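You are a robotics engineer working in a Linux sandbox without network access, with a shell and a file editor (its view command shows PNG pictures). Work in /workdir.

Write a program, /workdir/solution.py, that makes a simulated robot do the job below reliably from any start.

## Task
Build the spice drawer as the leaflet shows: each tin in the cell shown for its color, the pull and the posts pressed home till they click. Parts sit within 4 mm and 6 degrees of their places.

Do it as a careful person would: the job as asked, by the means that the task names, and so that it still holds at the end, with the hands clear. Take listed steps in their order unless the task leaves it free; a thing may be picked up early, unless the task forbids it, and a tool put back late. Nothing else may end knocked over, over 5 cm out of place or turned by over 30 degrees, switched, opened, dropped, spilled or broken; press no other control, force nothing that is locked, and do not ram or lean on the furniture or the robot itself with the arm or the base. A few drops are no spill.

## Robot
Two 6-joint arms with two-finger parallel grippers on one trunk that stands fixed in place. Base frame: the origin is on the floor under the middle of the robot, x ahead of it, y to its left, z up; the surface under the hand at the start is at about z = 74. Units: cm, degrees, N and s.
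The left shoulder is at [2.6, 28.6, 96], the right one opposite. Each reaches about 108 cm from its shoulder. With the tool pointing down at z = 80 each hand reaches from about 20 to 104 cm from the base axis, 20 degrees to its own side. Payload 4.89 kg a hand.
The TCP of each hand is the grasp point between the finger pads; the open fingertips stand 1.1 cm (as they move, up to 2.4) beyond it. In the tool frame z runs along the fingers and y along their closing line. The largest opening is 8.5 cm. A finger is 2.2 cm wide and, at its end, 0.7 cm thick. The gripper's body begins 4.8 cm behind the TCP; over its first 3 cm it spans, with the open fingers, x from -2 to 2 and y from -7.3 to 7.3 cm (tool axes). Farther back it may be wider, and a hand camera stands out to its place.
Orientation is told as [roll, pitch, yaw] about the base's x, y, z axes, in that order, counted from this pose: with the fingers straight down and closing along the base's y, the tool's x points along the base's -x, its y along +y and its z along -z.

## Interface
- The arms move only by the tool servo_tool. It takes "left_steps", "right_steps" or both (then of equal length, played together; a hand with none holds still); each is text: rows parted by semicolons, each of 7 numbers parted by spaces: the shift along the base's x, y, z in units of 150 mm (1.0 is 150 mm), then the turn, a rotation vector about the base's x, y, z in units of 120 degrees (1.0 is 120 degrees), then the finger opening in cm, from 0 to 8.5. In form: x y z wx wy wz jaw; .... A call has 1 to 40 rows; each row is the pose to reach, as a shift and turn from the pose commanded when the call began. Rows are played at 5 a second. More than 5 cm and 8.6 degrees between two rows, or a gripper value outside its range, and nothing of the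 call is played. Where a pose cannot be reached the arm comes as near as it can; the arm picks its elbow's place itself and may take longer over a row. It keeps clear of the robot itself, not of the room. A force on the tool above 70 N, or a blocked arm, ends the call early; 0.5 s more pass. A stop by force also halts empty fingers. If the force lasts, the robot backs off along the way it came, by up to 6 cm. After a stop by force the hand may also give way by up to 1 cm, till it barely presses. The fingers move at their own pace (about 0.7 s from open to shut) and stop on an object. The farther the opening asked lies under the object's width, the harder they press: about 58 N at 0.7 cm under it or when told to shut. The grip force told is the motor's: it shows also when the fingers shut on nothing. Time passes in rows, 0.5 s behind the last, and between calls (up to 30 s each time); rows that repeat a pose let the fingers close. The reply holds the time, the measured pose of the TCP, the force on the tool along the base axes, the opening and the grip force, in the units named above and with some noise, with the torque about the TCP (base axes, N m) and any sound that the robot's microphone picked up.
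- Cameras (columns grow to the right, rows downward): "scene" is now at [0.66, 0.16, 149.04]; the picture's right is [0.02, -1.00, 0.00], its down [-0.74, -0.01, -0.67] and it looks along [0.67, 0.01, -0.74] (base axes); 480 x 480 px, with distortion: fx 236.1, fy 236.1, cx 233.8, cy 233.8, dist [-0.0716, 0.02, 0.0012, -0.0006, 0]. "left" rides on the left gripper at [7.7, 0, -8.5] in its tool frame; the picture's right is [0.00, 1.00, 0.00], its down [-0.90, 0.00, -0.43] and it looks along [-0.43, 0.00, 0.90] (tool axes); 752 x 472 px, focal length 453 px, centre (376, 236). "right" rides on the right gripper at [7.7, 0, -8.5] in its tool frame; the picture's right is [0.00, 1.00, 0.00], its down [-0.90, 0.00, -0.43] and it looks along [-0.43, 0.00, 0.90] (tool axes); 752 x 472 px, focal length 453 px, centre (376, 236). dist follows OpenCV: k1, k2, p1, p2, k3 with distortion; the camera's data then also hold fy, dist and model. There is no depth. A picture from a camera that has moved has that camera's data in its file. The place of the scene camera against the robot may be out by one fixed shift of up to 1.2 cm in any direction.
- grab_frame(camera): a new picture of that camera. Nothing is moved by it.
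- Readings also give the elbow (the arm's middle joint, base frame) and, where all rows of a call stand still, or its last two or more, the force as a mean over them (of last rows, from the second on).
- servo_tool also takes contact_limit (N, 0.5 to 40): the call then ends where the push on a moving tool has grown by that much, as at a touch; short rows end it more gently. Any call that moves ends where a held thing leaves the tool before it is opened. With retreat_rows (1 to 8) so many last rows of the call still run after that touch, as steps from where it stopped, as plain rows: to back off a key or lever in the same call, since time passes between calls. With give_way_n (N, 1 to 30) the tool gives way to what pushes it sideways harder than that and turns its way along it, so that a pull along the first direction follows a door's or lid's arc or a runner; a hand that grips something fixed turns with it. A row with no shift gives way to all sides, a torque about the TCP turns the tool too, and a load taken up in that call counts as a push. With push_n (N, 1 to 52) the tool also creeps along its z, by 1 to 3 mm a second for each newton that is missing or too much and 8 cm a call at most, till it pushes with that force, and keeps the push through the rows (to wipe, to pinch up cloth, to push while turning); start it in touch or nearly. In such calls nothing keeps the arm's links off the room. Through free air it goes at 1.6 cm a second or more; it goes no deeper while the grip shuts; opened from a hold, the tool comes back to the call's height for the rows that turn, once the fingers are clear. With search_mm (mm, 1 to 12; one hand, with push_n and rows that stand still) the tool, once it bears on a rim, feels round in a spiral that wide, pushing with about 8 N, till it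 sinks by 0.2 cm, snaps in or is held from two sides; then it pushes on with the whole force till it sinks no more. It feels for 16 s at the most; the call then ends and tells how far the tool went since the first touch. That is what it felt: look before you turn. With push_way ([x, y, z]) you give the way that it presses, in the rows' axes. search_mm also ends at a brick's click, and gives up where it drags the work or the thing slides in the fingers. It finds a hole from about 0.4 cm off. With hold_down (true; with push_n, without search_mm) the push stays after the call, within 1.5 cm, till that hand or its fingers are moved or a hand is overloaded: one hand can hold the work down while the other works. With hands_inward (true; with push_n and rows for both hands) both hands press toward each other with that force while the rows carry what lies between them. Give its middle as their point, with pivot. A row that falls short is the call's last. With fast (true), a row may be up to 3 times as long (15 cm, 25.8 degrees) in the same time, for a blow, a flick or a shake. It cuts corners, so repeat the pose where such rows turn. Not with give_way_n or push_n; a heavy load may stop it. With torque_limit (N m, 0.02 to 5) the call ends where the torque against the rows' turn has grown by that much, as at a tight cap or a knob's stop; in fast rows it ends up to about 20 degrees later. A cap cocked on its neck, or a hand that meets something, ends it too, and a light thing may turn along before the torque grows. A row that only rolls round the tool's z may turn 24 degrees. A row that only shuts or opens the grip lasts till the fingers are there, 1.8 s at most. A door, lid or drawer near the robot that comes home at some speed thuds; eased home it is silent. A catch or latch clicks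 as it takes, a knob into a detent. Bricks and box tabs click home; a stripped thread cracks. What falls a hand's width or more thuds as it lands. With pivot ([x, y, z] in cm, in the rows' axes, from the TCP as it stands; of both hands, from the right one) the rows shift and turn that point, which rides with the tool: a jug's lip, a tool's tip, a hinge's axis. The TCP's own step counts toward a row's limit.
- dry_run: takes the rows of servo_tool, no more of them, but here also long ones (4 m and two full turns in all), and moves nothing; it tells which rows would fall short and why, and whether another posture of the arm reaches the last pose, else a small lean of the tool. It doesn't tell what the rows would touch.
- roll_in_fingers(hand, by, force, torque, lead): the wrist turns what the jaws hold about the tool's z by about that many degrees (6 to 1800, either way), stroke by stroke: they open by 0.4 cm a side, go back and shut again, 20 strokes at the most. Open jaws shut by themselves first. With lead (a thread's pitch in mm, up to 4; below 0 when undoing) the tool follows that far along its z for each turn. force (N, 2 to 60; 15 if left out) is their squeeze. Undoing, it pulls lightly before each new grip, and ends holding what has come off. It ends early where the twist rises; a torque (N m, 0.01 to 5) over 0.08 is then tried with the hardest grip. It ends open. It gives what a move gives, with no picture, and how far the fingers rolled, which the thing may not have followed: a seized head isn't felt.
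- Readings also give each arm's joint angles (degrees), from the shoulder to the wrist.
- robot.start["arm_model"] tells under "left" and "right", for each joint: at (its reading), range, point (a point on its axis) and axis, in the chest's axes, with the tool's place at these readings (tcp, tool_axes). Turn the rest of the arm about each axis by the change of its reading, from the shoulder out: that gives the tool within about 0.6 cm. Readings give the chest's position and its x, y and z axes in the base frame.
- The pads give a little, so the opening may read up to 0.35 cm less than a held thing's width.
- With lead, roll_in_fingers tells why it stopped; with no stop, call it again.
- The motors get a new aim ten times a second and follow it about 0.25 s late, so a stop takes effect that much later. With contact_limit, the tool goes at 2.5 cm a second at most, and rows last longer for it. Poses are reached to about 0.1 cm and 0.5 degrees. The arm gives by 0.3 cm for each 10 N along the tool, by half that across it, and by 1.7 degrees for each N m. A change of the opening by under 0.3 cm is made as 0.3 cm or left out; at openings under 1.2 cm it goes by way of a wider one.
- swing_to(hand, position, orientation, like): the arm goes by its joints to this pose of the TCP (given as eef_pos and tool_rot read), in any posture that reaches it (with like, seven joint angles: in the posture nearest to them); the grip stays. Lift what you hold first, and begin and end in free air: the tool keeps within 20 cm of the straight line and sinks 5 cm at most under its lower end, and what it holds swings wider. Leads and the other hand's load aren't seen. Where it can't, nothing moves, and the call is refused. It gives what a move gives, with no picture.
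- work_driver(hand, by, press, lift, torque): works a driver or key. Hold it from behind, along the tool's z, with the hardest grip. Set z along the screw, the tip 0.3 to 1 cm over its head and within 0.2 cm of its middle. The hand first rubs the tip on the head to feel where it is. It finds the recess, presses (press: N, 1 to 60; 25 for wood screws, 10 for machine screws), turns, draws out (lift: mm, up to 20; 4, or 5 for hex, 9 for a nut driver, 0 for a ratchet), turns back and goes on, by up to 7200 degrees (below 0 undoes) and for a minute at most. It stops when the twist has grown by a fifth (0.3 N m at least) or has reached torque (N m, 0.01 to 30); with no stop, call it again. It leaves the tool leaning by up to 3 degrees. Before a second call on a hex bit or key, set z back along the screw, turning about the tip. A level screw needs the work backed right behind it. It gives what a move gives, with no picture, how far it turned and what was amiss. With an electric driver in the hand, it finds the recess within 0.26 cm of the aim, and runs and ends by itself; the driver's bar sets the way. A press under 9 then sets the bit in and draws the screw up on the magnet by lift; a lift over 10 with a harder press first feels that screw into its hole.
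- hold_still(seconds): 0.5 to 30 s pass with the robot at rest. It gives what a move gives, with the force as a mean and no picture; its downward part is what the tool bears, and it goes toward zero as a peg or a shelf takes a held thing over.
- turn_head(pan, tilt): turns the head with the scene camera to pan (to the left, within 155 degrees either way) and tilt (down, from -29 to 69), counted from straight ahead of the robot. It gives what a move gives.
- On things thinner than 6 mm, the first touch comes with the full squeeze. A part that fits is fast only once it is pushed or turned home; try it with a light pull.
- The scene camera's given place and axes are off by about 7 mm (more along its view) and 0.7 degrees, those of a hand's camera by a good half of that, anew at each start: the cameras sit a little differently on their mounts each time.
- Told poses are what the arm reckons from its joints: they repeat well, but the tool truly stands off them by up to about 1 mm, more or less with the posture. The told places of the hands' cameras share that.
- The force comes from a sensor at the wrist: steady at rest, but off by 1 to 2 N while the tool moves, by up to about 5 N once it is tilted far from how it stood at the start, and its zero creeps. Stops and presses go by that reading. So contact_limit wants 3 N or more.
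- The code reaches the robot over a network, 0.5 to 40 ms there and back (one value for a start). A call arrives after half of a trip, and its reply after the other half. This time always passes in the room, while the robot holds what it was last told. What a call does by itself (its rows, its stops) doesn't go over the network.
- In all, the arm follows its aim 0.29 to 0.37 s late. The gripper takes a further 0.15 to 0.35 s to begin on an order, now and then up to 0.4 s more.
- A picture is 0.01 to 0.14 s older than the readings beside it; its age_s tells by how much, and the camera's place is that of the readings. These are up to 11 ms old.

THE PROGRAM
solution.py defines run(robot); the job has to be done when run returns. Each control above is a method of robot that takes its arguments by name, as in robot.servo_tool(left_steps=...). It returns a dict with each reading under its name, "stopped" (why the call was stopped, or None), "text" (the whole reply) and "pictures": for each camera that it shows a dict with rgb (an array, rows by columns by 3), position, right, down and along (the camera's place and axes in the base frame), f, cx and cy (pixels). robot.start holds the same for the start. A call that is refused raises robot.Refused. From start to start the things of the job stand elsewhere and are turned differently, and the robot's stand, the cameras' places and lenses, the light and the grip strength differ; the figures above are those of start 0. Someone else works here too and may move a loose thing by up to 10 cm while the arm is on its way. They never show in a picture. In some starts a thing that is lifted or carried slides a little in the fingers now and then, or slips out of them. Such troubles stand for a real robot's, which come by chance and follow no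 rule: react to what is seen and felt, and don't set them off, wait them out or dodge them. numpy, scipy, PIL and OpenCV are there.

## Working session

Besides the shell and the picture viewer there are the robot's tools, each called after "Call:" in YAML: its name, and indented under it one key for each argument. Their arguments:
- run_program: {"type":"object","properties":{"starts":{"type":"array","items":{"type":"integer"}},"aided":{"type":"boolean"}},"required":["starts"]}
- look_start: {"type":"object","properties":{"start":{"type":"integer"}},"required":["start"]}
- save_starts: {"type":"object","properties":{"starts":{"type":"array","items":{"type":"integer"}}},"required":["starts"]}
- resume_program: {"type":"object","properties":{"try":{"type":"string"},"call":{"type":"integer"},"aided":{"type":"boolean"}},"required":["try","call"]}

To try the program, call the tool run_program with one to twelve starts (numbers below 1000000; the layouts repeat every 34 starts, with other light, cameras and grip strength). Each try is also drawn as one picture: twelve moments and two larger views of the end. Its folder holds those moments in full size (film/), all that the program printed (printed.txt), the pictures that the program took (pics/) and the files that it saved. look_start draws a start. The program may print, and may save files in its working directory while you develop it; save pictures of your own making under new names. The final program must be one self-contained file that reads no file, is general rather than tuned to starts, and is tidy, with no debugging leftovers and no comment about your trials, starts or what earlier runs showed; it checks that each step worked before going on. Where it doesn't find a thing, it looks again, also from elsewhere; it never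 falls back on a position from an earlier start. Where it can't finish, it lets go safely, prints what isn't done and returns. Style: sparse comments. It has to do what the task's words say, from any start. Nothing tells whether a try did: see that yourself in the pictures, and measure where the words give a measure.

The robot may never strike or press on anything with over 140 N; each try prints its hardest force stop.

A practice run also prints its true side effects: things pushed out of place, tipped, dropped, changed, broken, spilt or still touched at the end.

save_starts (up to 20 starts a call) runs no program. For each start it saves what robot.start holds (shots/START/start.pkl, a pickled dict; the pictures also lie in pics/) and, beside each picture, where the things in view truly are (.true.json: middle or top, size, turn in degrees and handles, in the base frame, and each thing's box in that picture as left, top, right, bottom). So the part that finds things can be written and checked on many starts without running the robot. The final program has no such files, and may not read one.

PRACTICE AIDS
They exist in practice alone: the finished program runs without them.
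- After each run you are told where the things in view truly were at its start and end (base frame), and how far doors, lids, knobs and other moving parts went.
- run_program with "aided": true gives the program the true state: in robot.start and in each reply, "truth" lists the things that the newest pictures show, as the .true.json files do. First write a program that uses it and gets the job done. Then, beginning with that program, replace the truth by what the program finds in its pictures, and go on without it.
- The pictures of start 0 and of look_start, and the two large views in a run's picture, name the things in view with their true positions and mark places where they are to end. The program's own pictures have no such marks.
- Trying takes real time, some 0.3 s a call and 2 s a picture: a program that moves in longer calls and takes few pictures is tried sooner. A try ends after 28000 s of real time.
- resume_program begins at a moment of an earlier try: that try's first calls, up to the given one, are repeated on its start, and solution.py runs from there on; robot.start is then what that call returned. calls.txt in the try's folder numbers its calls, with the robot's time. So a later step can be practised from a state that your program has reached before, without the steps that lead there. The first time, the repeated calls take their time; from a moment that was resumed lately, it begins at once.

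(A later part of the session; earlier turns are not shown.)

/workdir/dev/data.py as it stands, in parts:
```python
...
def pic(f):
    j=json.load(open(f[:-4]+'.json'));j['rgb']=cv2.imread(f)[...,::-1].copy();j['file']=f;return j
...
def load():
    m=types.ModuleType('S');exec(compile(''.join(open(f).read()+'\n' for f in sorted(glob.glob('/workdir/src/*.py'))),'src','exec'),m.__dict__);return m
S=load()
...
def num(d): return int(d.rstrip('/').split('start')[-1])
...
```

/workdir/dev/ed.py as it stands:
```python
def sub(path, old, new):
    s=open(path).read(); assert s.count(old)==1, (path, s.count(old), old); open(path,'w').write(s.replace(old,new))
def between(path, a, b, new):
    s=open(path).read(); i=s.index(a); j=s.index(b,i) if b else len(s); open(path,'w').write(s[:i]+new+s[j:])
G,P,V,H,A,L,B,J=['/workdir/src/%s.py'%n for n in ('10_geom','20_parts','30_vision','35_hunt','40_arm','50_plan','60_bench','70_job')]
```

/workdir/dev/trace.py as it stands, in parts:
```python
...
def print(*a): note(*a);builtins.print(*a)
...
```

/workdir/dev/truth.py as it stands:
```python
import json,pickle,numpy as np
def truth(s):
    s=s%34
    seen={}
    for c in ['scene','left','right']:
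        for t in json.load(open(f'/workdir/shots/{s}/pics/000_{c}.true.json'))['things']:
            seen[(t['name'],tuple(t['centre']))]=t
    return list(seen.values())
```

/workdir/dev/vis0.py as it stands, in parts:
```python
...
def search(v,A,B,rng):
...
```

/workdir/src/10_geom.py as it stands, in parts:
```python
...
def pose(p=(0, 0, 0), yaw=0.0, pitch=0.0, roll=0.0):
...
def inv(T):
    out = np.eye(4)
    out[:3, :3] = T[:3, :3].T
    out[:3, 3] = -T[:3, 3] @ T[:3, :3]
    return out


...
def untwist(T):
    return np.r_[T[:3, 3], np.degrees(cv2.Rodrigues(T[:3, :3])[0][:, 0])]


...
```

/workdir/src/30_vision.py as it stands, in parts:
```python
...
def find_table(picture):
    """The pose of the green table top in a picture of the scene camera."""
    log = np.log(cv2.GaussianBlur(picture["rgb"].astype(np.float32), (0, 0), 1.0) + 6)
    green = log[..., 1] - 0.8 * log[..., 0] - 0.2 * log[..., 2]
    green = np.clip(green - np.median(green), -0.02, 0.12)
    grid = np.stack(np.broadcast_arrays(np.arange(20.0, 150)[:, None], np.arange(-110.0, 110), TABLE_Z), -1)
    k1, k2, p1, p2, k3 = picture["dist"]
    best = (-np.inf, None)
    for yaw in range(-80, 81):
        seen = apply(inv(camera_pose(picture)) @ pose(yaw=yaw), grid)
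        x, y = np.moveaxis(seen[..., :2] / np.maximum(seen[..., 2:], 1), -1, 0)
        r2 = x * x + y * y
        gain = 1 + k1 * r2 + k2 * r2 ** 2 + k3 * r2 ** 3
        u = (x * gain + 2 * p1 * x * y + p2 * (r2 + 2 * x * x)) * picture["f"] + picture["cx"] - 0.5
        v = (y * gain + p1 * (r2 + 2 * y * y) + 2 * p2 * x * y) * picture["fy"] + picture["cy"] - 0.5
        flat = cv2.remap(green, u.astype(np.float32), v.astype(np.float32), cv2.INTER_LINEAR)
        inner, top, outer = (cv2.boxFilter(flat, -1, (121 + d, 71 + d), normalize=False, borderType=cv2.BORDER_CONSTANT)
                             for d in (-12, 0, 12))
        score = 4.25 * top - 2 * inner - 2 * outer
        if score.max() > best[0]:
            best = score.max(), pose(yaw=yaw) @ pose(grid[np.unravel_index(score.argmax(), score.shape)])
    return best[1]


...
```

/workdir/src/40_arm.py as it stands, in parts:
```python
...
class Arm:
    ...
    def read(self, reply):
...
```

View /workdir/tmp/v.png

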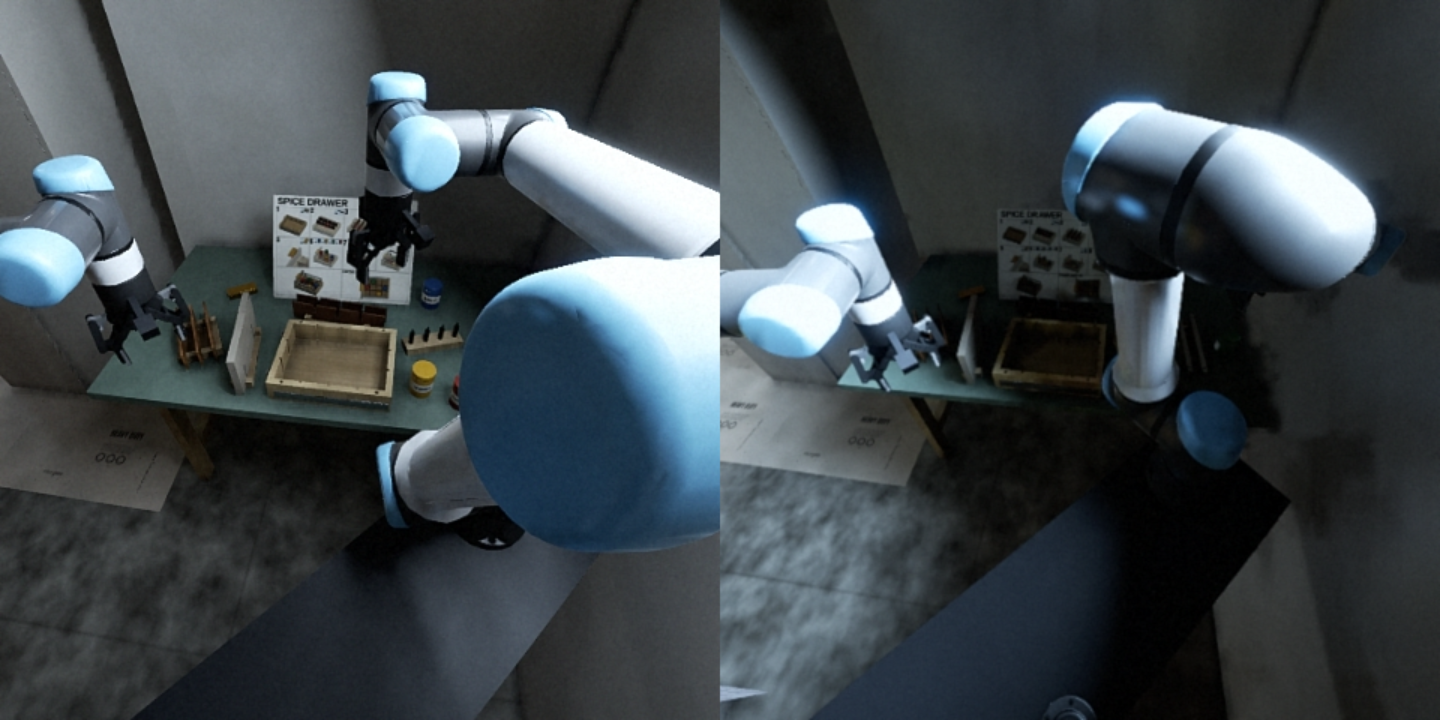

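```bash
cd /workdir; cat src/40_arm.py src/50_plan.py
```

```text
# ---------------------------------------------------------------- arms

UPPER_ARM, FOREARM, SHOULDER_OUT, WRIST_OUT, WRIST_LINK, HAND_LENGTH = 42.5, 39.2, 13.8, 13.4, 10.0, 24.2
WIDE = 8.5


def fingertip(jaw):
    """How far the fingertips stand beyond the TCP at this opening."""
    return 2.4 - 5.7 * (1 - np.sqrt(1 - ((jaw / 2 - 0.6) / 5.7) ** 2))


@lru_cache(maxsize=None)
def hand_spheres(jaw):
    """Spheres (x, y, z, radius) that fill the gripper, in the tool frame."""
    tip, half = fingertip(jaw), jaw / 2
    out = []
    for s in (1, -1):
        out += [(x, s * (half + 0.35), tip - z, 0.35) for x in (-0.75, -0.25, 0.25, 0.75)
                for z in (0.35, 0.9, 1.5, 2.2, 3.0)]
        out += [(0, s * (half + 0.8), tip - z, 0.7) for z in (1.3, 2.0, 2.7)]
        out += [(x, s * (half + y), tip - z, 0.8) for x in (-0.6, 0.6)
                for y, z in ((1.0, 4.0), (2.1, 4.2), (3.1, 4.7))]
        knuckle, root = np.array([half + 3.0, tip - 4.8]), np.array([5.4, -7.5])
        for k in (0.25, 0.5, 0.75, 1.0):
            y, z = knuckle + k * (root - knuckle)
            out += [(0, s * y, z, 1.4), (0, s * (y - 2.4), z, 2.0)]
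    out += [(0, 0, -z, 4.2) for z in (9.5, 12, 15, 18, 21, 24, 27)]
    out += [(8.2, 0, -9.3, 2.2), (5.5, 0, -10.5, 1.4), (-4.4, 0, -8.0, 1.8), (-4.4, 0, -10.0, 1.8)]
    return np.array(out)


def hand_at(T, jaw):
    hand = hand_spheres(jaw)
    return np.c_[apply(T, hand[:, :3]), hand[:, 3]]


def apart(a, b):
    """The room between two sets of spheres."""
    return (cdist(a[:, :3], b[:, :3]) - a[:, 3:] - b[:, 3]).min(initial=np.inf)


class Arm:
    def __init__(self, robot, name):
        self.robot, self.name = robot, name
        self.side = 1 if name == "left" else -1
        self.base = np.add(robot.start["chest position"], robot.start["arm_model"][name]["point"][0])
        self.ranges = np.array(robot.start["arm_model"][name]["range"])[[0, 1, 3, 4, 5, 6]]
        self.camera = Camera(robot.start, name)
        self.jaw, self.clicks = WIDE, 0
        self.read(robot.start)

    def read(self, reply):
        roll, pitch, yaw = reply[self.name + "_tool_rot"]
        self.now = tool(reply[self.name + "_eef_pos"], yaw, pitch, roll)
        self.force = np.array(reply[self.name + "_contact_force"])
        self.torque = np.array(reply[self.name + "_wrist_torque"])
        self.width = reply[self.name + "_gripper_width"]
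        self.stopped, self.text = reply["stopped"], reply["text"]
        self.clicks += any(line.startswith("heard") and ("snap" in line or "click" in line) for line in self.text.splitlines())

    def posture(self, T):
        """The arm at a tool pose: the play left to its limits (cm), the tool's unwrapped yaw and the links as spheres."""
        along = T[:3, 2]
        wrist = T[:3, 3] - HAND_LENGTH * along - self.base
        radius = np.hypot(wrist[0], wrist[1])
        if radius < WRIST_OUT + 6:
            return None
        heading = np.arctan2(wrist[1], wrist[0]) + self.side * np.arcsin(WRIST_OUT / radius)
        ahead = np.array([np.cos(heading), np.sin(heading), 0])
        left = np.array([-ahead[1], ahead[0], 0])
        link = np.array([-along[2] * left[1], along[2] * left[0], along[0] * left[1] - along[1] * left[0]])
        if np.linalg.norm(link) < 0.3:
            return None
        link /= np.linalg.norm(link)
        end = wrist - WRIST_LINK * link
        stretch = np.hypot(end @ ahead, end[2])
        spare = UPPER_ARM + FOREARM - stretch
        if spare < 0.2 or stretch < 14:
            return None
        elbow = np.arccos((stretch ** 2 - UPPER_ARM ** 2 - FOREARM ** 2) / (2 * UPPER_ARM * FOREARM))
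        lift = np.arctan2(end @ ahead, end[2]) - np.arctan2(FOREARM * np.sin(elbow), UPPER_ARM + FOREARM * np.cos(elbow))
        spin = np.arctan2(-T[:3, 1] @ link, -T[:3, 0] @ link)
        joints = np.degrees([-self.side * heading, lift, elbow, lift + elbow + np.arctan2(link[2], link @ ahead),
                             np.arccos(self.side * along @ left), spin])
        spare = min(spare, 0.5 * np.minimum(joints - self.ranges[:, 0] - 1, self.ranges[:, 1] - 3 - joints).min())
        if spare < 0:
            return None
        yaw = angles(T @ DOWN)[0]
        yaw += 360 * round((np.degrees(heading + spin) - yaw) / 360)
        out = self.side * left
        bend = UPPER_ARM * (np.sin(lift) * ahead + np.array([0, 0, np.cos(lift)]))
        fore = end + (WRIST_OUT - 0.7) * out
        links = [(wrist, end - 2 * link, 4.3, 3), (end, fore + 1.7 * out, 4.3, 4), (fore, bend - 0.7 * out, 4.5, 8),
                 (bend + out, bend - (SHOULDER_OUT + 1) * out, 6, 3), (bend - SHOULDER_OUT * out, -SHOULDER_OUT * out, 6, 6)]
        spheres = [(*(self.base + a + (b - a) * k / n), r) for a, b, r, n in links for k in range(n + 1)]
        return spare, yaw, np.array(spheres)

    def spheres(self, T, jaw):
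        posture = self.posture(T)
        return np.r_[hand_at(T, jaw), posture[2]] if posture else hand_at(T, jaw)

    def line(self, A, B, step=4.0, turn=7.0):
        """Poses from A to B that turn the way the wrist can."""
        ends = []
        for T in (A, B):
            euler, posture = angles(T @ DOWN), self.posture(T)
            euler[0] = posture[1] if posture else np.nan
            ends.append(np.r_[T[:3, 3], euler])
        a, b = ends
        if np.isnan(a[3] + b[3]):
            a[3] = angles(A @ DOWN)[0]
            b[3] = a[3] + wrap(angles(B @ DOWN)[0] - a[3])
        d = b - a
        n = max(1, int(np.ceil(max(np.linalg.norm(d[:3]) / step, np.linalg.norm(d[3:]) / turn) - 1e-6)))
        return [tool((a + d * k / n)[:3], *(a + d * k / n)[3:]) for k in range(1, n + 1)]

    def row(self, T):
        turn = Rotation.from_matrix(T[:3, :3] @ self.now[:3, :3].T).as_rotvec(degrees=True)
        return np.r_[T[:3, 3] - self.now[:3, 3], turn]

    def play(self, poses, jaw=None, **options):
        """Plays the poses as rows, in as few calls as may be; tells whether the last one was reached without a stop."""
        self.jaw = self.jaw if jaw is None else jaw
        while poses:
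            rows = np.array([self.row(T) for T in poses[:40]])
            steps = np.linalg.norm(np.diff(rows, axis=0, prepend=0).reshape(-1, 2, 3), axis=2)
            n = np.argmax(np.r_[np.any(steps > (4.9, 8.5), axis=1), True])
            if not n:
                poses = [blend(self.now, poses[0], 0.5)] + poses
                continue
            text = "; ".join(" ".join("%.6f" % v for v in (*row[:3] / 15, *row[3:] / 120, self.jaw)) for row in rows[:n])
            try:
                self.read(self.robot.servo_tool(**{self.name + "_steps": text}, **options))
            except self.robot.Refused as refusal:
                raise Trouble("the %s arm refused a move (%s)" % (self.name, refusal))
            trace(self, poses[n - 1], options)  #dev
            distance, angle = gap(self.now, poses[n - 1])
            if self.stopped or distance > 0.6 or angle > 2.5:
                return False
            poses = poses[n:]
        return True

    def move(self, T, jaw=None, step=4.0, rest=0, **options):
        return self.play(self.line(self.now, T, step) + [T] * rest, jaw, **options)

    def grip(self, jaw):
        self.play([self.now] * 4, jaw)

    def look(self):
        view = View(self.robot.grab_frame(camera=self.name)["pictures"][self.name], self.camera, max(0.0, self.width))
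        note_view(view)  #dev
        return view

    def nudge(self, *shifts):
        """Goes through these shifts from the pose last commanded; gives the force and torque at rest."""
        self.play([shifted(self.now, by) for by in shifts + shifts[-1:] * 2])
        return np.r_[self.force, self.torque]

    def settle(self, goal):
        """Moves to the goal as nearly as the arm's steps of 0.1 cm and 0.5 degrees allow."""
        unit = np.repeat([0.1, 0.5], 3)
        for _ in range(3):
            wanted = np.r_[goal[:3, 3] - self.now[:3, 3], untwist(goal @ inv(self.now))[3:]]
            if np.all(np.abs(wanted) < 0.62 * unit):
                return
            turned = twist(np.rint(wanted / unit) * unit) @ shifted(self.now, -self.now[:3, 3])
            self.move(shifted(turned, self.now[:3, 3]), step=1, rest=1)

    def lower(self, z, limit, step=0.3):
        """Goes straight down to this height or to a touch; tells whether it got there."""
        end = raised(self.now, z - self.now[2, 3])
        return self.play(self.line(self.now, end, step), contact_limit=limit)

    def press(self, most, free, travel=0.5):
        """Pushes down in steps until a click, this force or the end of the travel, and comes up out of the push.

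        Gives the height at which the tool then stands.
        """
        clicks, floor = self.clicks, self.now[2, 3] - travel
        for _ in range(9):
            push = self.force[2] - free[2]
            if self.clicks > clicks or push > most - 2 or self.now[2, 3] < floor:
                break
            self.nudge(np.array([0, 0, -np.clip((most - push) / 25, 0.1, 0.45)]))
            note("  press", round(self.now[2, 3] - floor - travel, 2), self.force - free[:3], self.clicks - clicks)  #dev
        for _ in range(6):
            push = self.force[2] - free[2]
            if push < 4:
                break
            self.nudge(np.array([0, 0, max(0.1, push / 30)]))
        return self.now[2, 3]
# ---------------------------------------------------------------- planning

CARRY_Z = 88.0
LOOK_TILTS = [(pitch, roll) for pitch in (20, 10, 0, -12, -25, -40) for roll in (0, -12, 12, -25, 25, -38, 38)]


class Planner:
    """Judges poses of one arm, with the points of what it holds (tool frame), and finds ways between them."""

    def __init__(self, arm, other, walls, things, load=np.zeros((0, 3))):
        self.arm, self.walls, self.things = arm, Solids(walls), Solids(things)
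        self.load = np.c_[load, np.zeros(len(load))]
        self.other = np.zeros((0, 4)) if other is None else other.spheres(other.now, round(max(other.width, 0), 1))

    def room(self, T, jaw):
        """The room left to walls and the other arm, and that to loose things."""
        posture = self.arm.posture(T)
        if posture is None:
            return -np.inf, -np.inf
        spare, _, links = posture
        hand = np.r_[hand_spheres(jaw), self.load]
        body = np.r_[np.c_[apply(T, hand[:, :3]), hand[:, 3]], links]
        points, radii = body[:, :3], body[:, 3]
        fixed = min(spare - 1.0, (self.walls.distance(points) - radii).min(), apart(body, self.other) - 4)
        slack = np.where(radii > 1.5, 0.6, 0)
        return fixed, (self.things.distance(points) - radii - slack).min()

    def free(self, T, jaw, margin=0.0):
        fixed, loose = self.room(T, jaw)
        return fixed >= 0 and loose >= margin

    def through(self, start, stops, jaw, least):
        path, at = [], start
        for stop in stops:
            if max(gap(at, stop)) > 0.05:
                path += self.arm.line(at, stop, 4.6, 8.0)
            at = stop
        for before, T in zip([start] + path, path):
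            for k in (0.5, 1):
                if np.any(np.less(self.room(blend(before, T, k), jaw), least)):
                    return None
        return path or [at]

    def lowest(self, T, jaw):
        hand = np.r_[hand_spheres(jaw), self.load]
        return np.min(apply(T, hand[:, :3])[:, 2] - hand[:, 3])

    def headroom(self, T, jaw, points):
        """How high the tool must be over each point to clear the things under it, however it is turned about the upright."""
        hand = np.r_[hand_spheres(jaw), self.load]
        offsets, padding = hand[:, :3] @ T[:3, :3].T, hand[:, 3] + 2.3 + 0.6 * (hand[:, 3] > 1.5)
        out = np.hypot(offsets[:, 0], offsets[:, 1])
        widest = np.argsort(-out - padding)
        hangs = np.r_[-np.inf, np.maximum.accumulate((padding + 0.07 * out - offsets[:, 2])[widest])]
        beside, tops = self.things.from_above(points)
        return (tops + hangs[np.searchsorted(-(out + padding)[widest], -beside)]).max(0)

    def low_ways(self, start, goal, jaw):
        """Lists of stops that keep the load low, and over bare table where that can be, so that it would not fall far."""
        ends = np.array([start[:3, 3], goal[:3, 3]])
        floor = max(ends[:, 2].min(), start[2, 3] - self.lowest(start, jaw) + TABLE_Z + 3)
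        cells = np.r_[ends, ends.mean(0) + np.mgrid[-22:23:2.0, -50:51:2.0, :1].reshape(3, -1).T]
        climb, to_edge = np.maximum(0, self.headroom(start, jaw, cells) - floor), -self.walls.from_above(cells)[0][0]
        far = np.linalg.norm((cells - self.arm.base)[:, :2], axis=1)
        risk = 1 + climb + 3 * (climb > 0) + 2 * np.maximum(0, 9 - to_edge) + 5 * np.maximum(0, far - max(*far[:2], 84))
        lengths = cdist(cells[:, :2], cells[:, :2]) + 0.01
        onward = dijkstra(lengths * (risk + risk[:, None]) * (lengths < 4.6), indices=1, return_predecessors=True)[1]
        way, turns = [0], self.arm.line(start, goal, turn=2)
        while onward[way[-1]] >= 0:
            way.append(onward[way[-1]])
        for points in resampled(cells[way], 0.5), resampled(ends, 0.5):
            slopes = 3 * cdist(points[:, :2], points[:, :2])
            heights = np.minimum(np.maximum(self.headroom(start, jaw, points), floor), goal[2, 3] + slopes[-1])
            heights[[0, -1]] = max(heights[0], start[2, 3]), goal[2, 3]
            points[:, 2] = (heights - slopes).max(1)
            points = resampled(np.r_[ends[:1], points], 2.2)[1:-1]
            yield [shifted(T, p - T[:3, 3]) for k, p in enumerate(points) for T in [turns[k * len(turns) // len(points)]]]

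    def route(self, start, goal, jaw, tries=200):
        """Poses from the start to the goal, over the top of all loose things where the arm reaches, or None."""
        ends = np.array([self.room(start, jaw), self.room(goal, jaw)])
        if ends[1, 0] < -0.3:
            return None
        if not np.isfinite(ends[0, 0]):
            return self.arm.line(start, goal)
        least = np.minimum(ends.min(0) - 0.15, (0, 2))
        lifts = [max(0, CARRY_Z - self.lowest(T, jaw)) for T in (start, goal)]
        near = gap(start, goal)[0] < 8 and gap(start, goal)[1] < 25
        plans = [[]] * int(near) + list(self.low_ways(start, goal, jaw) if len(self.load) else [])
        plans += [[raised(start, lifts[0] * k + more), raised(goal, lifts[1] * k + more)]
                  for k, more in ((1, 0), (1, 4), (0.5, 0), (1, 9))]
        random = np.random.default_rng(0)
        yaws = sorted(self.arm.posture(T)[1] for T in (start, goal))
        for k in range(tries):
            heading, reach = np.radians(random.uniform(-15, 70)) * -self.arm.side, random.uniform(45, 78)
            place = self.arm.base + reach * np.array([np.cos(heading), np.sin(heading), 0])
            if k % 3 < 2:
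                place = (place + start[:3, 3] + goal[:3, 3]) / 3
            middle = tool((*place[:2], 90), random.uniform(yaws[0] - 15, yaws[1] + 15))
            middle = raised(middle, CARRY_Z - self.lowest(middle, jaw) + random.uniform(0, 3 + k / 15))
            up, down = (raised(T, lift * random.uniform(0, 1) ** 0.5) for T, lift in zip((start, goal), lifts))
            plans.append([up, middle, down])
        for stops in plans:
            path = all(self.arm.posture(T) for T in stops) and self.through(start, stops + [goal], jaw, least)
            if path:
                return path
        return None

    def viewpoints(self, target, distance, yaw, sight=None, spread=(0, -25, 25, -55, 55, -90, 90, -130, 130)):
        """Free tool poses that aim the camera at the target, the best first; sight is the way to look along."""
        sight = (0, 0, -1) if sight is None else sight
        choices = []
        for turn, (pitch, roll) in itertools.product(spread, LOOK_TILTS):
            T = tool((0, 0, 0), yaw + turn, pitch, roll)
            eye = T @ MOUNT
            off = np.degrees(np.arccos(np.clip(eye[:3, 2] @ sight, -1, 1)))
            cost = off + 0.3 * abs(turn) + 0.5 * abs(pitch) + 0.3 * abs(roll)
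            choices.append((cost, shifted(T, target - distance * eye[:3, 2] - eye[:3, 3])))
        return (T for _, T in sorted(choices, key=lambda c: c[0]) if self.free(T, WIDE, 2.5))


class Handling:
    """How a kind of part is taken and put in.

    width: between the pads. depth: of the fingertips under its top. entry: how far above its seat it first meets
    the drawer. lift: how deep it stands in its rest. offsets: of the grip along it, with their costs.
    gaps: beside each finger. drops: how far above its seat it may be let go. slack: how far above that it may
    stop and yet count as in.
    """

    def __init__(self, width, depth, entry, lift, offsets, leans, turns, gaps=(0.8, 0.5), drops=(0,), click=False):
        self.width, self.depth, self.entry, self.lift, self.offsets = width, depth, entry, lift, offsets
        self.leans, self.turns, self.gaps, self.drops, self.click = leans, turns, gaps, drops, click
        self.slack = entry / 2 if click else max(0.4, entry / 4)


@lru_cache(maxsize=None)
def top_grips(shape):
    """Tool poses in an upright part's frame with their costs and the width between the pads, the cheapest first."""
    how = HANDLING[shape]
    grips = [(cost + abs(lean) * (0.12 if lean > 0 else 0.16),
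              pose(yaw=yaw) @ tool((offset, 0, 1.0 - how.depth), 0, lean) @ pose((0, 0, 1.0 - fingertip(how.width))), how.width)
             for offset, cost in how.offsets for lean in how.leans for yaw in range(0, 360, shape.period and 180 or 15)]
    return sorted(grips, key=lambda g: g[0])


@lru_cache(maxsize=None)
def any_grips(shape):
    """The like for a part that may lie any way up."""
    size, grips = shape.high - shape.low, []
    if shape.period:
        pinches = [(pose(shape.middle), *size), (pose(shape.middle, roll=90), *size[[0, 2, 1]])]
    else:
        pinches = [(pose(shape.middle, pitch=90), 3.6 if shape is POST else size[2], *size[:2]),
                   (pose(shape.middle, pitch=90) @ pose(yaw=90), 1.4, size[2], size[0])]
    if shape is PULL:
        pinches.append((pose(shape.middle, roll=-26), size[0], np.hypot(*size[1:]), 1.6))
    for (frame, length, width, height), lean in itertools.product(pinches, range(-45, 46, 15)):
        half, end = height / 2, length / 2 - (0.6 if lean else 0.1) - length / 20 * bool(shape.period)
        depths = (half + 0.5, half - 0.08, half - 0.25) if half < 2 else (2.5 - half if shape.period else 1.4,)
        for offset, side, yaw, (k, depth) in itertools.product(np.linspace(-end, end, 9), (0, 180), (0, 180), enumerate(depths)):
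            tips = frame @ pose(roll=side) @ tool((offset, 0, -depth), yaw, lean)
            grips.append((3 + 0.2 * abs(offset) + 0.04 * abs(lean) + 0.5 * k, tips @ pose((1.1 * np.sign(lean), 0, -fingertip(width))), width))
    return sorted((g for g in grips if g[2] < 8), key=lambda g: g[0])


def hooks(jaw):
    """Tool poses with the sides of the fingers against an edge along x, to draw it towards -y."""
    for lean in (30, 20, 40, 48, 55, -20, -30):
        way = np.sign(lean)
        yield tool((0, 0, 0), -90 * way, lean) @ pose((1.1 * way, 0, 0.9 - fingertip(jaw)))


def presses():
    """Tool poses with a shut fingertip standing on the origin."""
    for lean, yaw in itertools.product((0, 12, 24), range(0, 360, 30)):
        yield tool((0, 0, 0), yaw, lean) @ pose((0.9 * bool(lean), 0.3, -fingertip(0)))


ANY_TURN = tuple(range(0, 360, 15))
HANDLING = {
    LONG: Handling(0.6, 2.5, 5.4, 1.8, ((0, 0), (2.5, 0.7), (5, 1.5), (8.3, 3), (10, 4), (11.7, 6)),
                   (0, 8, 15, 22, 30, 38, 46, 54), (0, 180), drops=(0, 1, 2)),
    SHORT: Handling(0.6, 2.4, 5.4, 1.8, ((-5.5, 0), (0, 1.5), (5.8, 2.5)), (0, 10, -10, 20, -20, 30, 40), (0, 180)),
    FRONT: Handling(1.8, 3.4, 5.1, 2.0, ((0, 0), (-5, 3), (5, 3)), (0, 10, -10, 20, -20, 30), (0,)),
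    PULL: Handling(3.8, 1.25, 1.7, 0.3, ((0, 0), (2, 2)), (0, 10, -10, 20, -20, 30, 40), (0,), gaps=(1.0, 0.6), click=True),
    POST: Handling(1.4, 3.3, 1.4, 1.2, ((0, 0),), (0, 8, -8, 16, -16, 24, -24, 32, -32), ANY_TURN, gaps=(0.7, 0.45), click=True),
    RAIL: Handling(1.4, 1.3, 1.2, 0.4, ((-4.4, 0), (0, 2), (4.4, 4)), (0, 10, -10, 20, -20, 30), (0, 180), gaps=(0.6, 0.4)),
    **{tin: Handling(5.6, 1.9, 5.4, 0.3, ((0, 0),), (0, 10, -10, 20, -20, 30, -30, 40), ANY_TURN, gaps=(1.1, 0.6), drops=(0, 0.6))
       for tin in TINS.values()}}
```

Call:
save_starts:
  starts: [1005,1006,1007,1008,1009,1010,1011,1012,1013,1014,1015,1016,1017,1018,1019,1020,1021,1022,1023,1024]

```text
shots/1005: start.pkl, pics/000_scene.true.json, pics/000_right.true.json, pics/000_left.true.json
shots/1006: start.pkl, pics/000_scene.true.json, pics/000_right.true.json, pics/000_left.true.json
shots/1007: start.pkl, pics/000_scene.true.json, pics/000_right.true.json, pics/000_left.true.json
shots/1008: start.pkl, pics/000_scene.true.json, pics/000_right.true.json, pics/000_left.true.json
shots/1009: start.pkl, pics/000_scene.true.json, pics/000_right.true.json, pics/000_left.true.json
shots/1010: start.pkl, pics/000_scene.true.json, pics/000_right.true.json, pics/000_left.true.json
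shots/1011: start.pkl, pics/000_scene.true.json, pics/000_right.true.json, pics/000_left.true.json
shots/1012: start.pkl, pics/000_scene.true.json, pics/000_right.true.json, pics/000_left.true.json
shots/1013: start.pkl, pics/000_scene.true.json, pics/000_right.true.json, pics/000_left.true.json
shots/1014: start.pkl, pics/000_scene.true.json, pics/000_right.true.json, pics/000_left.true.json
shots/1015: start.pkl, pics/000_scene.true.json, pics/000_right.true.json, pics/000_left.true.json
shots/1016: start.pkl, pics/000_scene.true.json, pics/000_right.true.json, pics/000_left.true.json
shots/1017: start.pkl, pics/000_scene.true.json, pics/000_right.true.json, pics/000_left.true.json
shots/1018: start.pkl, pics/000_scene.true.json, pics/000_right.true.json, pics/000_left.true.json
shots/1019: start.pkl, pics/000_scene.true.json, pics/000_right.true.json, pics/000_left.true.json
shots/1020: start.pkl, pics/000_scene.true.json, pics/000_right.true.json, pics/000_left.true.json
shots/1021: start.pkl, pics/000_scene.true.json, pics/000_right.true.json, pics/000_left.true.json
shots/1022: start.pkl, pics/000_scene.true.json, pics/000_right.true.json, pics/000_left.true.json
shots/1023: start.pkl, pics/000_scene.true.json, pics/000_right.true.json, pics/000_left.true.json
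shots/1024: start.pkl, pics/000_scene.true.json, pics/000_right.true.json, pics/000_left.true.json
```

Call:
save_starts:
  starts: [1025,1026,1027,1028,1029,1030,1031,1032,1033,1034,1035,1036,1037,1038,1039,1040,1041,1042,1043,1044]

```text
shots/1025: start.pkl, pics/000_scene.true.json, pics/000_right.true.json, pics/000_left.true.json
shots/1026: start.pkl, pics/000_scene.true.json, pics/000_right.true.json, pics/000_left.true.json
shots/1027: start.pkl, pics/000_scene.true.json, pics/000_right.true.json, pics/000_left.true.json
shots/1028: start.pkl, pics/000_scene.true.json, pics/000_right.true.json, pics/000_left.true.json
shots/1029: start.pkl, pics/000_scene.true.json, pics/000_right.true.json, pics/000_left.true.json
shots/1030: start.pkl, pics/000_scene.true.json, pics/000_right.true.json, pics/000_left.true.json
shots/1031: start.pkl, pics/000_scene.true.json, pics/000_right.true.json, pics/000_left.true.json
shots/1032: start.pkl, pics/000_scene.true.json, pics/000_right.true.json, pics/000_left.true.json
shots/1033: start.pkl, pics/000_scene.true.json, pics/000_right.true.json, pics/000_left.true.json
shots/1034: start.pkl, pics/000_scene.true.json, pics/000_right.true.json, pics/000_left.true.json
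shots/1035: start.pkl, pics/000_scene.true.json, pics/000_right.true.json, pics/000_left.true.json
shots/1036: start.pkl, pics/000_scene.true.json, pics/000_right.true.json, pics/000_left.true.json
shots/1037: start.pkl, pics/000_scene.true.json, pics/000_right.true.json, pics/000_left.true.json
shots/1038: start.pkl, pics/000_scene.true.json, pics/000_right.true.json, pics/000_left.true.json
shots/1039: start.pkl, pics/000_scene.true.json, pics/000_right.true.json, pics/000_left.true.json
shots/1040: start.pkl, pics/000_scene.true.json, pics/000_right.true.json, pics/000_left.true.json
shots/1041: start.pkl, pics/000_scene.true.json, pics/000_right.true.json, pics/000_left.true.json
shots/1042: start.pkl, pics/000_scene.true.json, pics/000_right.true.json, pics/000_left.true.json
shots/1043: start.pkl, pics/000_scene.true.json, pics/000_right.true.json, pics/000_left.true.json
shots/1044: start.pkl, pics/000_scene.true.json, pics/000_right.true.json, pics/000_left.true.json
```

Call:
save_starts:
  starts: [1045,1046,1047,1048,1049,1050,1051,1052,1053,1054,1055,1056,1057,1058,1059,1060,1061,1062,1063,1064]

```text
shots/1045: start.pkl, pics/000_scene.true.json, pics/000_right.true.json, pics/000_left.true.json
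shots/1046: start.pkl, pics/000_scene.true.json, pics/000_right.true.json, pics/000_left.true.json
shots/1047: start.pkl, pics/000_scene.true.json, pics/000_right.true.json, pics/000_left.true.json
shots/1048: start.pkl, pics/000_scene.true.json, pics/000_right.true.json, pics/000_left.true.json
shots/1049: start.pkl, pics/000_scene.true.json, pics/000_right.true.json, pics/000_left.true.json
shots/1050: start.pkl, pics/000_scene.true.json, pics/000_right.true.json, pics/000_left.true.json
shots/1051: start.pkl, pics/000_scene.true.json, pics/000_right.true.json, pics/000_left.true.json
shots/1052: start.pkl, pics/000_scene.true.json, pics/000_right.true.json, pics/000_left.true.json
shots/1053: start.pkl, pics/000_scene.true.json, pics/000_right.true.json, pics/000_left.true.json
shots/1054: start.pkl, pics/000_scene.true.json, pics/000_right.true.json, pics/000_left.true.json
shots/1055: start.pkl, pics/000_scene.true.json, pics/000_right.true.json, pics/000_left.true.json
shots/1056: start.pkl, pics/000_scene.true.json, pics/000_right.true.json, pics/000_left.true.json
shots/1057: start.pkl, pics/000_scene.true.json, pics/000_right.true.json, pics/000_left.true.json
shots/1058: start.pkl, pics/000_scene.true.json, pics/000_right.true.json, pics/000_left.true.json
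shots/1059: start.pkl, pics/000_scene.true.json, pics/000_right.true.json, pics/000_left.true.json
shots/1060: start.pkl, pics/000_scene.true.json, pics/000_right.true.json, pics/000_left.true.json
shots/1061: start.pkl, pics/000_scene.true.json, pics/000_right.true.json, pics/000_left.true.json
shots/1062: start.pkl, pics/000_scene.true.json, pics/000_right.true.json, pics/000_left.true.json
shots/1063: start.pkl, pics/000_scene.true.json, pics/000_right.true.json, pics/000_left.true.json
shots/1064: start.pkl, pics/000_scene.true.json, pics/000_right.true.json, pics/000_left.true.json
```

```bash
cd /workdir/dev; grep -H "^table q" ../runs/*/log.txt | sed 's/.*start\([0-9]*\)\/log.txt:/\1 /' | awk '{print $1%34, $0}' | sort -n | awk '{k=$1; if(c[k]++<1) print}' | cut -c1-150; python3 - <<'E'
import pickle,numpy as np
for n in (19,1005,1039):
    s=pickle.load(open(f'/workdir/shots/{n}/start.pkl','rb'))
    print(n,n%34,[ (k,s[k]) for k in s if 'joint' in k or 'eef' in k or 'head' in k])
E
```

```text
0 0 table q 0.49 n 517 [88.04  3.11] -0.1 [ 3.04  1.11 -0.   -0.    0.   -0.13] [0.01 0.01 0.   0.   0.   0.01]
1 1 table q 0.61 n 526 [87.98  3.01] 0.0 [ 0.01 -0.52 -0.   -0.    0.   -0.97] [0.01 0.01 0.   0.   0.   0.01]
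2 138 table q 0.52 n 383 [92.95  2.92] 0.1 [-0.11  1.54 -0.    0.    0.    1.12] [0.01 0.01 0.   0.   0.   0.01]
3 139 table q 0.62 n 623 [88.08  3.01] -0.0 [ 2.08 -1.99 -0.   -0.    0.   -0.04] [0.   0.01 0.   0.   0.   0.01]
4 140 table q 0.64 n 579 [88.09 -2.04] -0.0 [ 2.04 -1.58 -0.    0.    0.   -1.02] [0.   0.01 0.   0.   0.   0.01]
5 107 table q 0.52 n 530 [88.07  3.04] 0.0 [ 2.   -0.42 -0.   -0.    0.    1.01] [0.   0.01 0.   0.   0.   0.01]
6 142 table q 0.54 n 447 [88.07  2.96] 0.1 [ 0.11 -2.58 -0.   -0.   -0.   -0.86] [0.01 0.01 0.   0.   0.   0.01]
7 143 table q 0.54 n 515 [88.09  3.21] -0.0 [ 1.09  0.21 -0.    0.    0.   -0.04] [0.01 0.01 0.   0.   0.   0.01]
8 110 table q 0.61 n 610 [88.05  2.97] 0.0 [ 2.05  0.97 -0.    0.    0.    0.01] [0.   0.01 0.   0.   0.   0.01]
9 145 table q 0.54 n 509 [87.99  3.07] -0.0 [ 1.92 -0.39 -0.    0.    0.    0.99] [0.01 0.01 0.   0.   0.   0.01]
10 146 table q 0.62 n 591 [88.02  3.07] 0.1 [ 4.02  0.07 -0.   -0.    0.    0.08] [0.   0.01 0.   0.   0.   0.01]
11 11 table q 0.62 n 597 [88.12  3.06] 0.0 [ 1.05  0.59 -0.   -0.    0.    1.01] [0.   0.01 0.   0.   0.   0.01]
12 148 table q 0.56 n 542 [88.01  2.85] -0.1 [ 0.05 -1.69 -0.   -0.    0.   -1.09] [0.01 0.01 0.   0.   0.   0.01]
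13 149 table q 0.58 n 573 [88.08 -1.95] -0.0 [ 2.03  0.51 -0.    0.    0.   -1.05] [0.   0.01 0.   0.   0.   0.01]
14 116 table q 0.63 n 623 [88.07 -2.06] 0.0 [ 1.07 -3.06 -0.    0.    0.    0.05] [0.   0.01 0.   0.   0.   0.01]
15 151 table q 0.53 n 441 [93.09  2.81] 0.0 [ 3.09  0.81 -0.    0.    0.    0.02] [0.01 0.01 0.   0.   0.   0.01]
16 152 table q 0.51 n 532 [88.06 -2.01] 0.1 [ 0.06 -0.01 -0.   -0.    0.    0.05] [0.01 0.01 0.   0.   0.   0.01]
17 119 table q 0.60 n 421 [88.    2.93] 0.0 [-0.96  0.4  -0.   -0.    0.   -1.  ] [0.01 0.01 0.   0.   0.   0.01]
18 154 table q 0.47 n 406 [92.95 -2.01] -0.1 [ 1.95  0.99 -0.   -0.    0.   -0.07] [0.01 0.01 0.   0.   0.   0.01]
19 19 table q 0.56 n 466 [ 67.77 -56.66] -44.9 [ 1.84 -0.6  -0.   -0.    0.    1.07] [0.   0.01 0.   0.   0.   0.01]
20 156 table q 0.53 n 419 [93.11 -2.08] -0.0 [ 0.06  0.29 -0.    0.    0.   -1.01] [0.01 0.01 0.   0.   0.   0.01]
21 123 table q 0.53 n 496 [88.08 -2.06] -0.0 [ 2.08 -1.06 -0.    0.    0.   -0.  ] [0.01 0.01 0.   0.   0.   0.01]
22 158 table q 0.50 n 603 [88.01 -1.87] 0.0 [ 2.03 -0.34 -0.   -0.    0.    1.03] [0.01 0.01 0.   0.   0.   0.01]
23 125 table q 0.50 n 465 [93.03  2.9 ] -0.1 [ 3.03 -0.1  -0.   -0.    0.   -0.06] [0.01 0.01 0.   0.   0.   0.01]
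24 160 table q 0.53 n 446 [88.01  2.84] -0.0 [ 1.05 -3.7  -0.    0.    0.   -1.05] [0.01 0.01 0.   0.   0.   0.01]
25 161 table q 0.48 n 537 [88.05  3.01] -0.0 [ 3.05  0.01 -0.    0.    0.   -0.03] [0.01 0.01 0.   0.   0.   0.01]
26 128 table q 0.50 n 337 [93.1  2.9] 0.0 [-0.9  -1.1  -0.    0.    0.    0.04] [0.01 0.01 0.   0.   0.   0.02]
27 163 table q 0.52 n 460 [87.98  2.86] -0.0 [ 1.02  0.33 -0.    0.    0.   -1.04] [0.01 0.01 0.   0.   0.   0.01]
28 164 table q 0.55 n 322 [92.88 -7.14] 0.1 [-1.12 -1.14 -0.    0.   -0.    0.05] [0.01 0.01 0.   0.   0.   0.02]
29 131 table q 0.50 n 420 [93.11 -2.06] -0.0 [ 2.11  0.94 -0.   -0.    0.   -0.04] [0.01 0.01 0.   0.   0.   0.01]
30 166 table q 0.51 n 527 [88.05 -2.05] -0.0 [ 0.   -0.58 -0.   -0.    0.   -1.02] [0.01 0.01 0.   0.   0.   0.01]
31 133 table q 0.53 n 442 [93.06  2.95] -0.0 [ 2.06 -2.05 -0.   -0.    0.   -0.04] [0.01 0.01 0.   0.   0.   0.01]
32 168 table q 0.54 n 400 [87.92  3.03] 0.1 [-0.08  1.03 -0.    0.    0.    0.07] [0.01 0.01 0.   0.   0.   0.01]
33 135 table q 0.48 n 465 [92.99 -7.  ] -0.0 [ 1.86  0.38 -0.   -0.    0.   -1.02] [0.01 0.01 0.   0.   0.   0.01]
19 19 [('left_eef_pos', [46.82, -7.54, 102.43]), ('left_joint angles', [38.5, 20.2, 0.0, 83.4, 103.6, 90.0, 38.5]), ('right_eef_pos', [20.46, -79.09, 99.91]), ('right_joint angles', [-88.4, -12.7, 0.0, 122.6, 109.8, 90.0, -88.4]), ('head pan, tilt', [-38.5, 46.7])]
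1005 19 [('left_eef_pos', [47.35, -1.28, 109.88]), ('left_joint angles', [33.4, 12.7, 0.0, 82.2, 94.8, 90.0, 33.3]), ('right_eef_pos', [20.47, -78.95, 103.7]), ('right_joint angles', [-88.3, -14.7, 0.0, 118.2, 103.6, 90.0, -88.4]), ('head pan, tilt', [-38.0, 48.2])]
1039 19 [('left_eef_pos', [46.99, -6.48, 110.28]), ('left_joint angles', [37.6, 17.7, 0.0, 75.2, 92.9, 90.0, 37.6]), ('right_eef_pos', [39.19, -50.82, 107.43]), ('right_joint angles', [-37.8, -24.2, 0.0, 118.8, 94.6, 90.0, -37.8]), ('head pan, tilt', [-38.5, 46.7])]
```

```bash
cd /workdir/dev; cat > t_table.py <<'E'
from data import *
import re
from multiprocessing import Pool
TR={}
for f in sorted(glob.glob('/workdir/runs/*/log.txt')):
    m=re.search(r'table q (\S+) n \d+ \[\s*(\S+)\s+(\S+?)\s*\] (\S+)',open(f).read())
    if m and float(m[1])>0.4: TR[num(os.path.dirname(f))%34]=S.pose((float(m[2]),float(m[3]),74),float(m[4]))
def items():
    out={}
    for f in sorted(glob.glob('/workdir/runs/*/pics/000_scene.png'))+glob.glob('/workdir/shots/*/pics/000_scene.png'):
        n=int(re.search(r'(?:start|shots/)(\d+)/',f)[1]) if re.search(r'(?:start|shots/)(\d+)/',f) else None
        if n is not None and (n not in out or 'shots' in f): out[n]=f
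    return sorted(out.items())
def one(a):
    n,f=a;cv2.setNumThreads(1)
    T=S.find_table(pic(f));return n,S.untwist(S.inv(TR[n%34])@T)[[0,1,5]]
if __name__=='__main__':
    R=Pool(2).map(one,items());E=np.array([e for n,e in R])
    print(len(R),'median',np.median(E,0),'q',np.quantile(np.abs(E),[.5,.9,.98],axis=0))
    for n,e in R:
        if np.any(np.abs(e)>(3.9,3.9,2.1)) or n%34==19: print(n,n%34,e)
E
time OMP_NUM_THREADS=1 python3 t_table.py
```

```text
154 median [-1.435  0.101  0.   ] q [[1.753 0.97  0.1  ]
 [3.05  2.492 1.   ]
 [3.951 3.437 1.1  ]]
2 2 [-3.953 -1.913 -0.1  ]
19 19 [-1.866  0.514 -1.   ]
20 20 [-3.92 -1.81  2.  ]
38 4 [-4.09 -1.96  0.  ]
53 19 [-2.731 -0.956 -2.   ]
146 10 [-4.02  -0.063 -0.1  ]
155 19 [-17.446 -31.29   24.   ]
1005 19 [-0.919 -2.503 -1.   ]
1039 19 [-1.884 -0.486 -1.   ]
real	0m23.594s
user	0m43.542s
sys	0m0.529s
```

```bash
cd /workdir/dev; cat > t_table2.py <<'E'
from t_table import *
def maps(p):
    log=np.log(cv2.GaussianBlur(p['rgb'].astype(np.float32),(0,0),1.0)+6)
    g=log[...,1]-.8*log[...,0]-.2*log[...,2];g-=np.median(g)
    b=log[...,2]-log[...,1];b-=np.median(b)
    return g,b
I=dict(items());ims=[]
for n in (155,19,1005,38,146,2):
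    p=pic(I[n]);g,b=maps(p)
    f=lambda m:cv2.cvtColor((np.clip(m,0,1)*255).astype(np.uint8),cv2.COLOR_GRAY2BGR)
    ims.append(np.vstack([p['rgb'][...,::-1],f(g/.12),f(b*3+.5)]))
cv2.imwrite('/workdir/tmp/v.png',cv2.resize(np.hstack(ims),None,fx=.6,fy=.6,interpolation=cv2.INTER_AREA))
E
python3 t_table2.py
```

```text
(no output)
```

View /workdir/tmp/v.png

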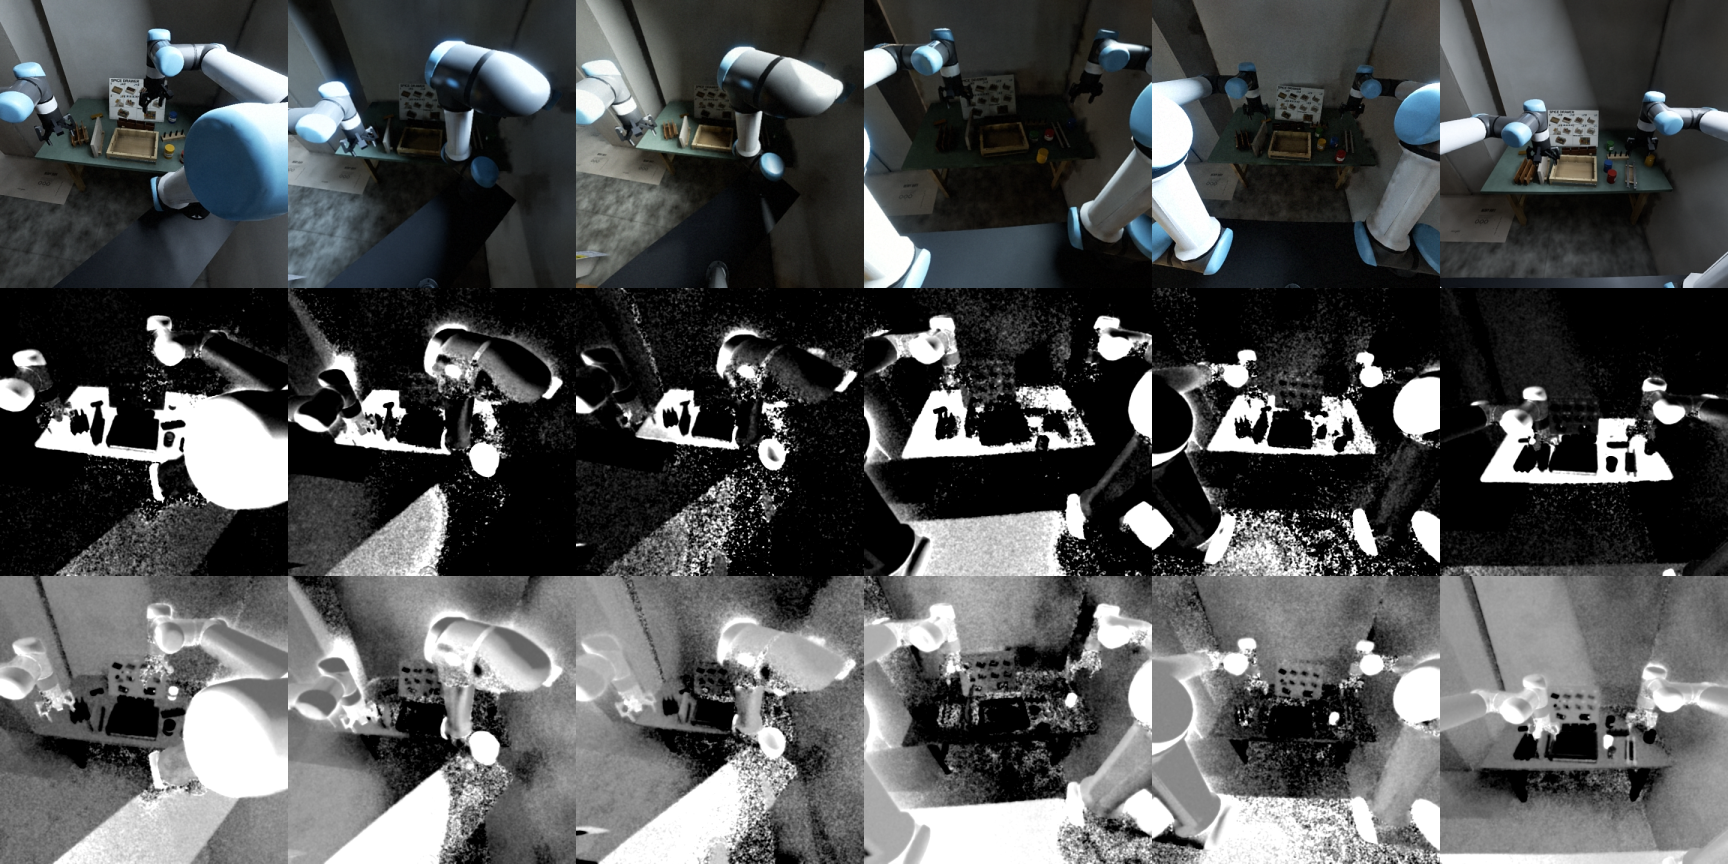

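```bash
cd /workdir/dev; python3 - <<'E'
from ed import *
sub(V,'''    green = log[..., 1] - 0.8 * log[..., 0] - 0.2 * log[..., 2]
    green = np.clip(green - np.median(green), -0.02, 0.12)
''','''    green, blue = (tint - np.median(tint) for tint in (log @ np.float32([-0.8, 1, -0.2]), log[..., 2] - log[..., 1]))
    green = np.clip(green, -0.02, 0.12) * (cv2.blur(blue, (5, 5)) < 0.1)
''')
E
time OMP_NUM_THREADS=1 python3 t_table.py
```

```text
154 median [-1.122  0.123  0.   ] q [[1.433 0.99  0.1  ]
 [3.05  2.331 1.   ]
 [3.875 3.054 1.1  ]]
2 2 [-3.953 -1.913 -0.1  ]
19 19 [-2.661  1.043 -2.   ]
20 20 [-3.92 -1.81  2.  ]
38 4 [-4.09 -2.96  0.  ]
53 19 [-1.901 -1.485 -1.   ]
146 10 [-4.02  -0.063 -0.1  ]
155 19 [-0.028  1.017  0.   ]
1005 19 [-1.028 -1.983  0.   ]
1039 19 [-1.884 -0.486 -1.   ]
real	0m22.734s
user	0m42.792s
sys	0m0.167s
```

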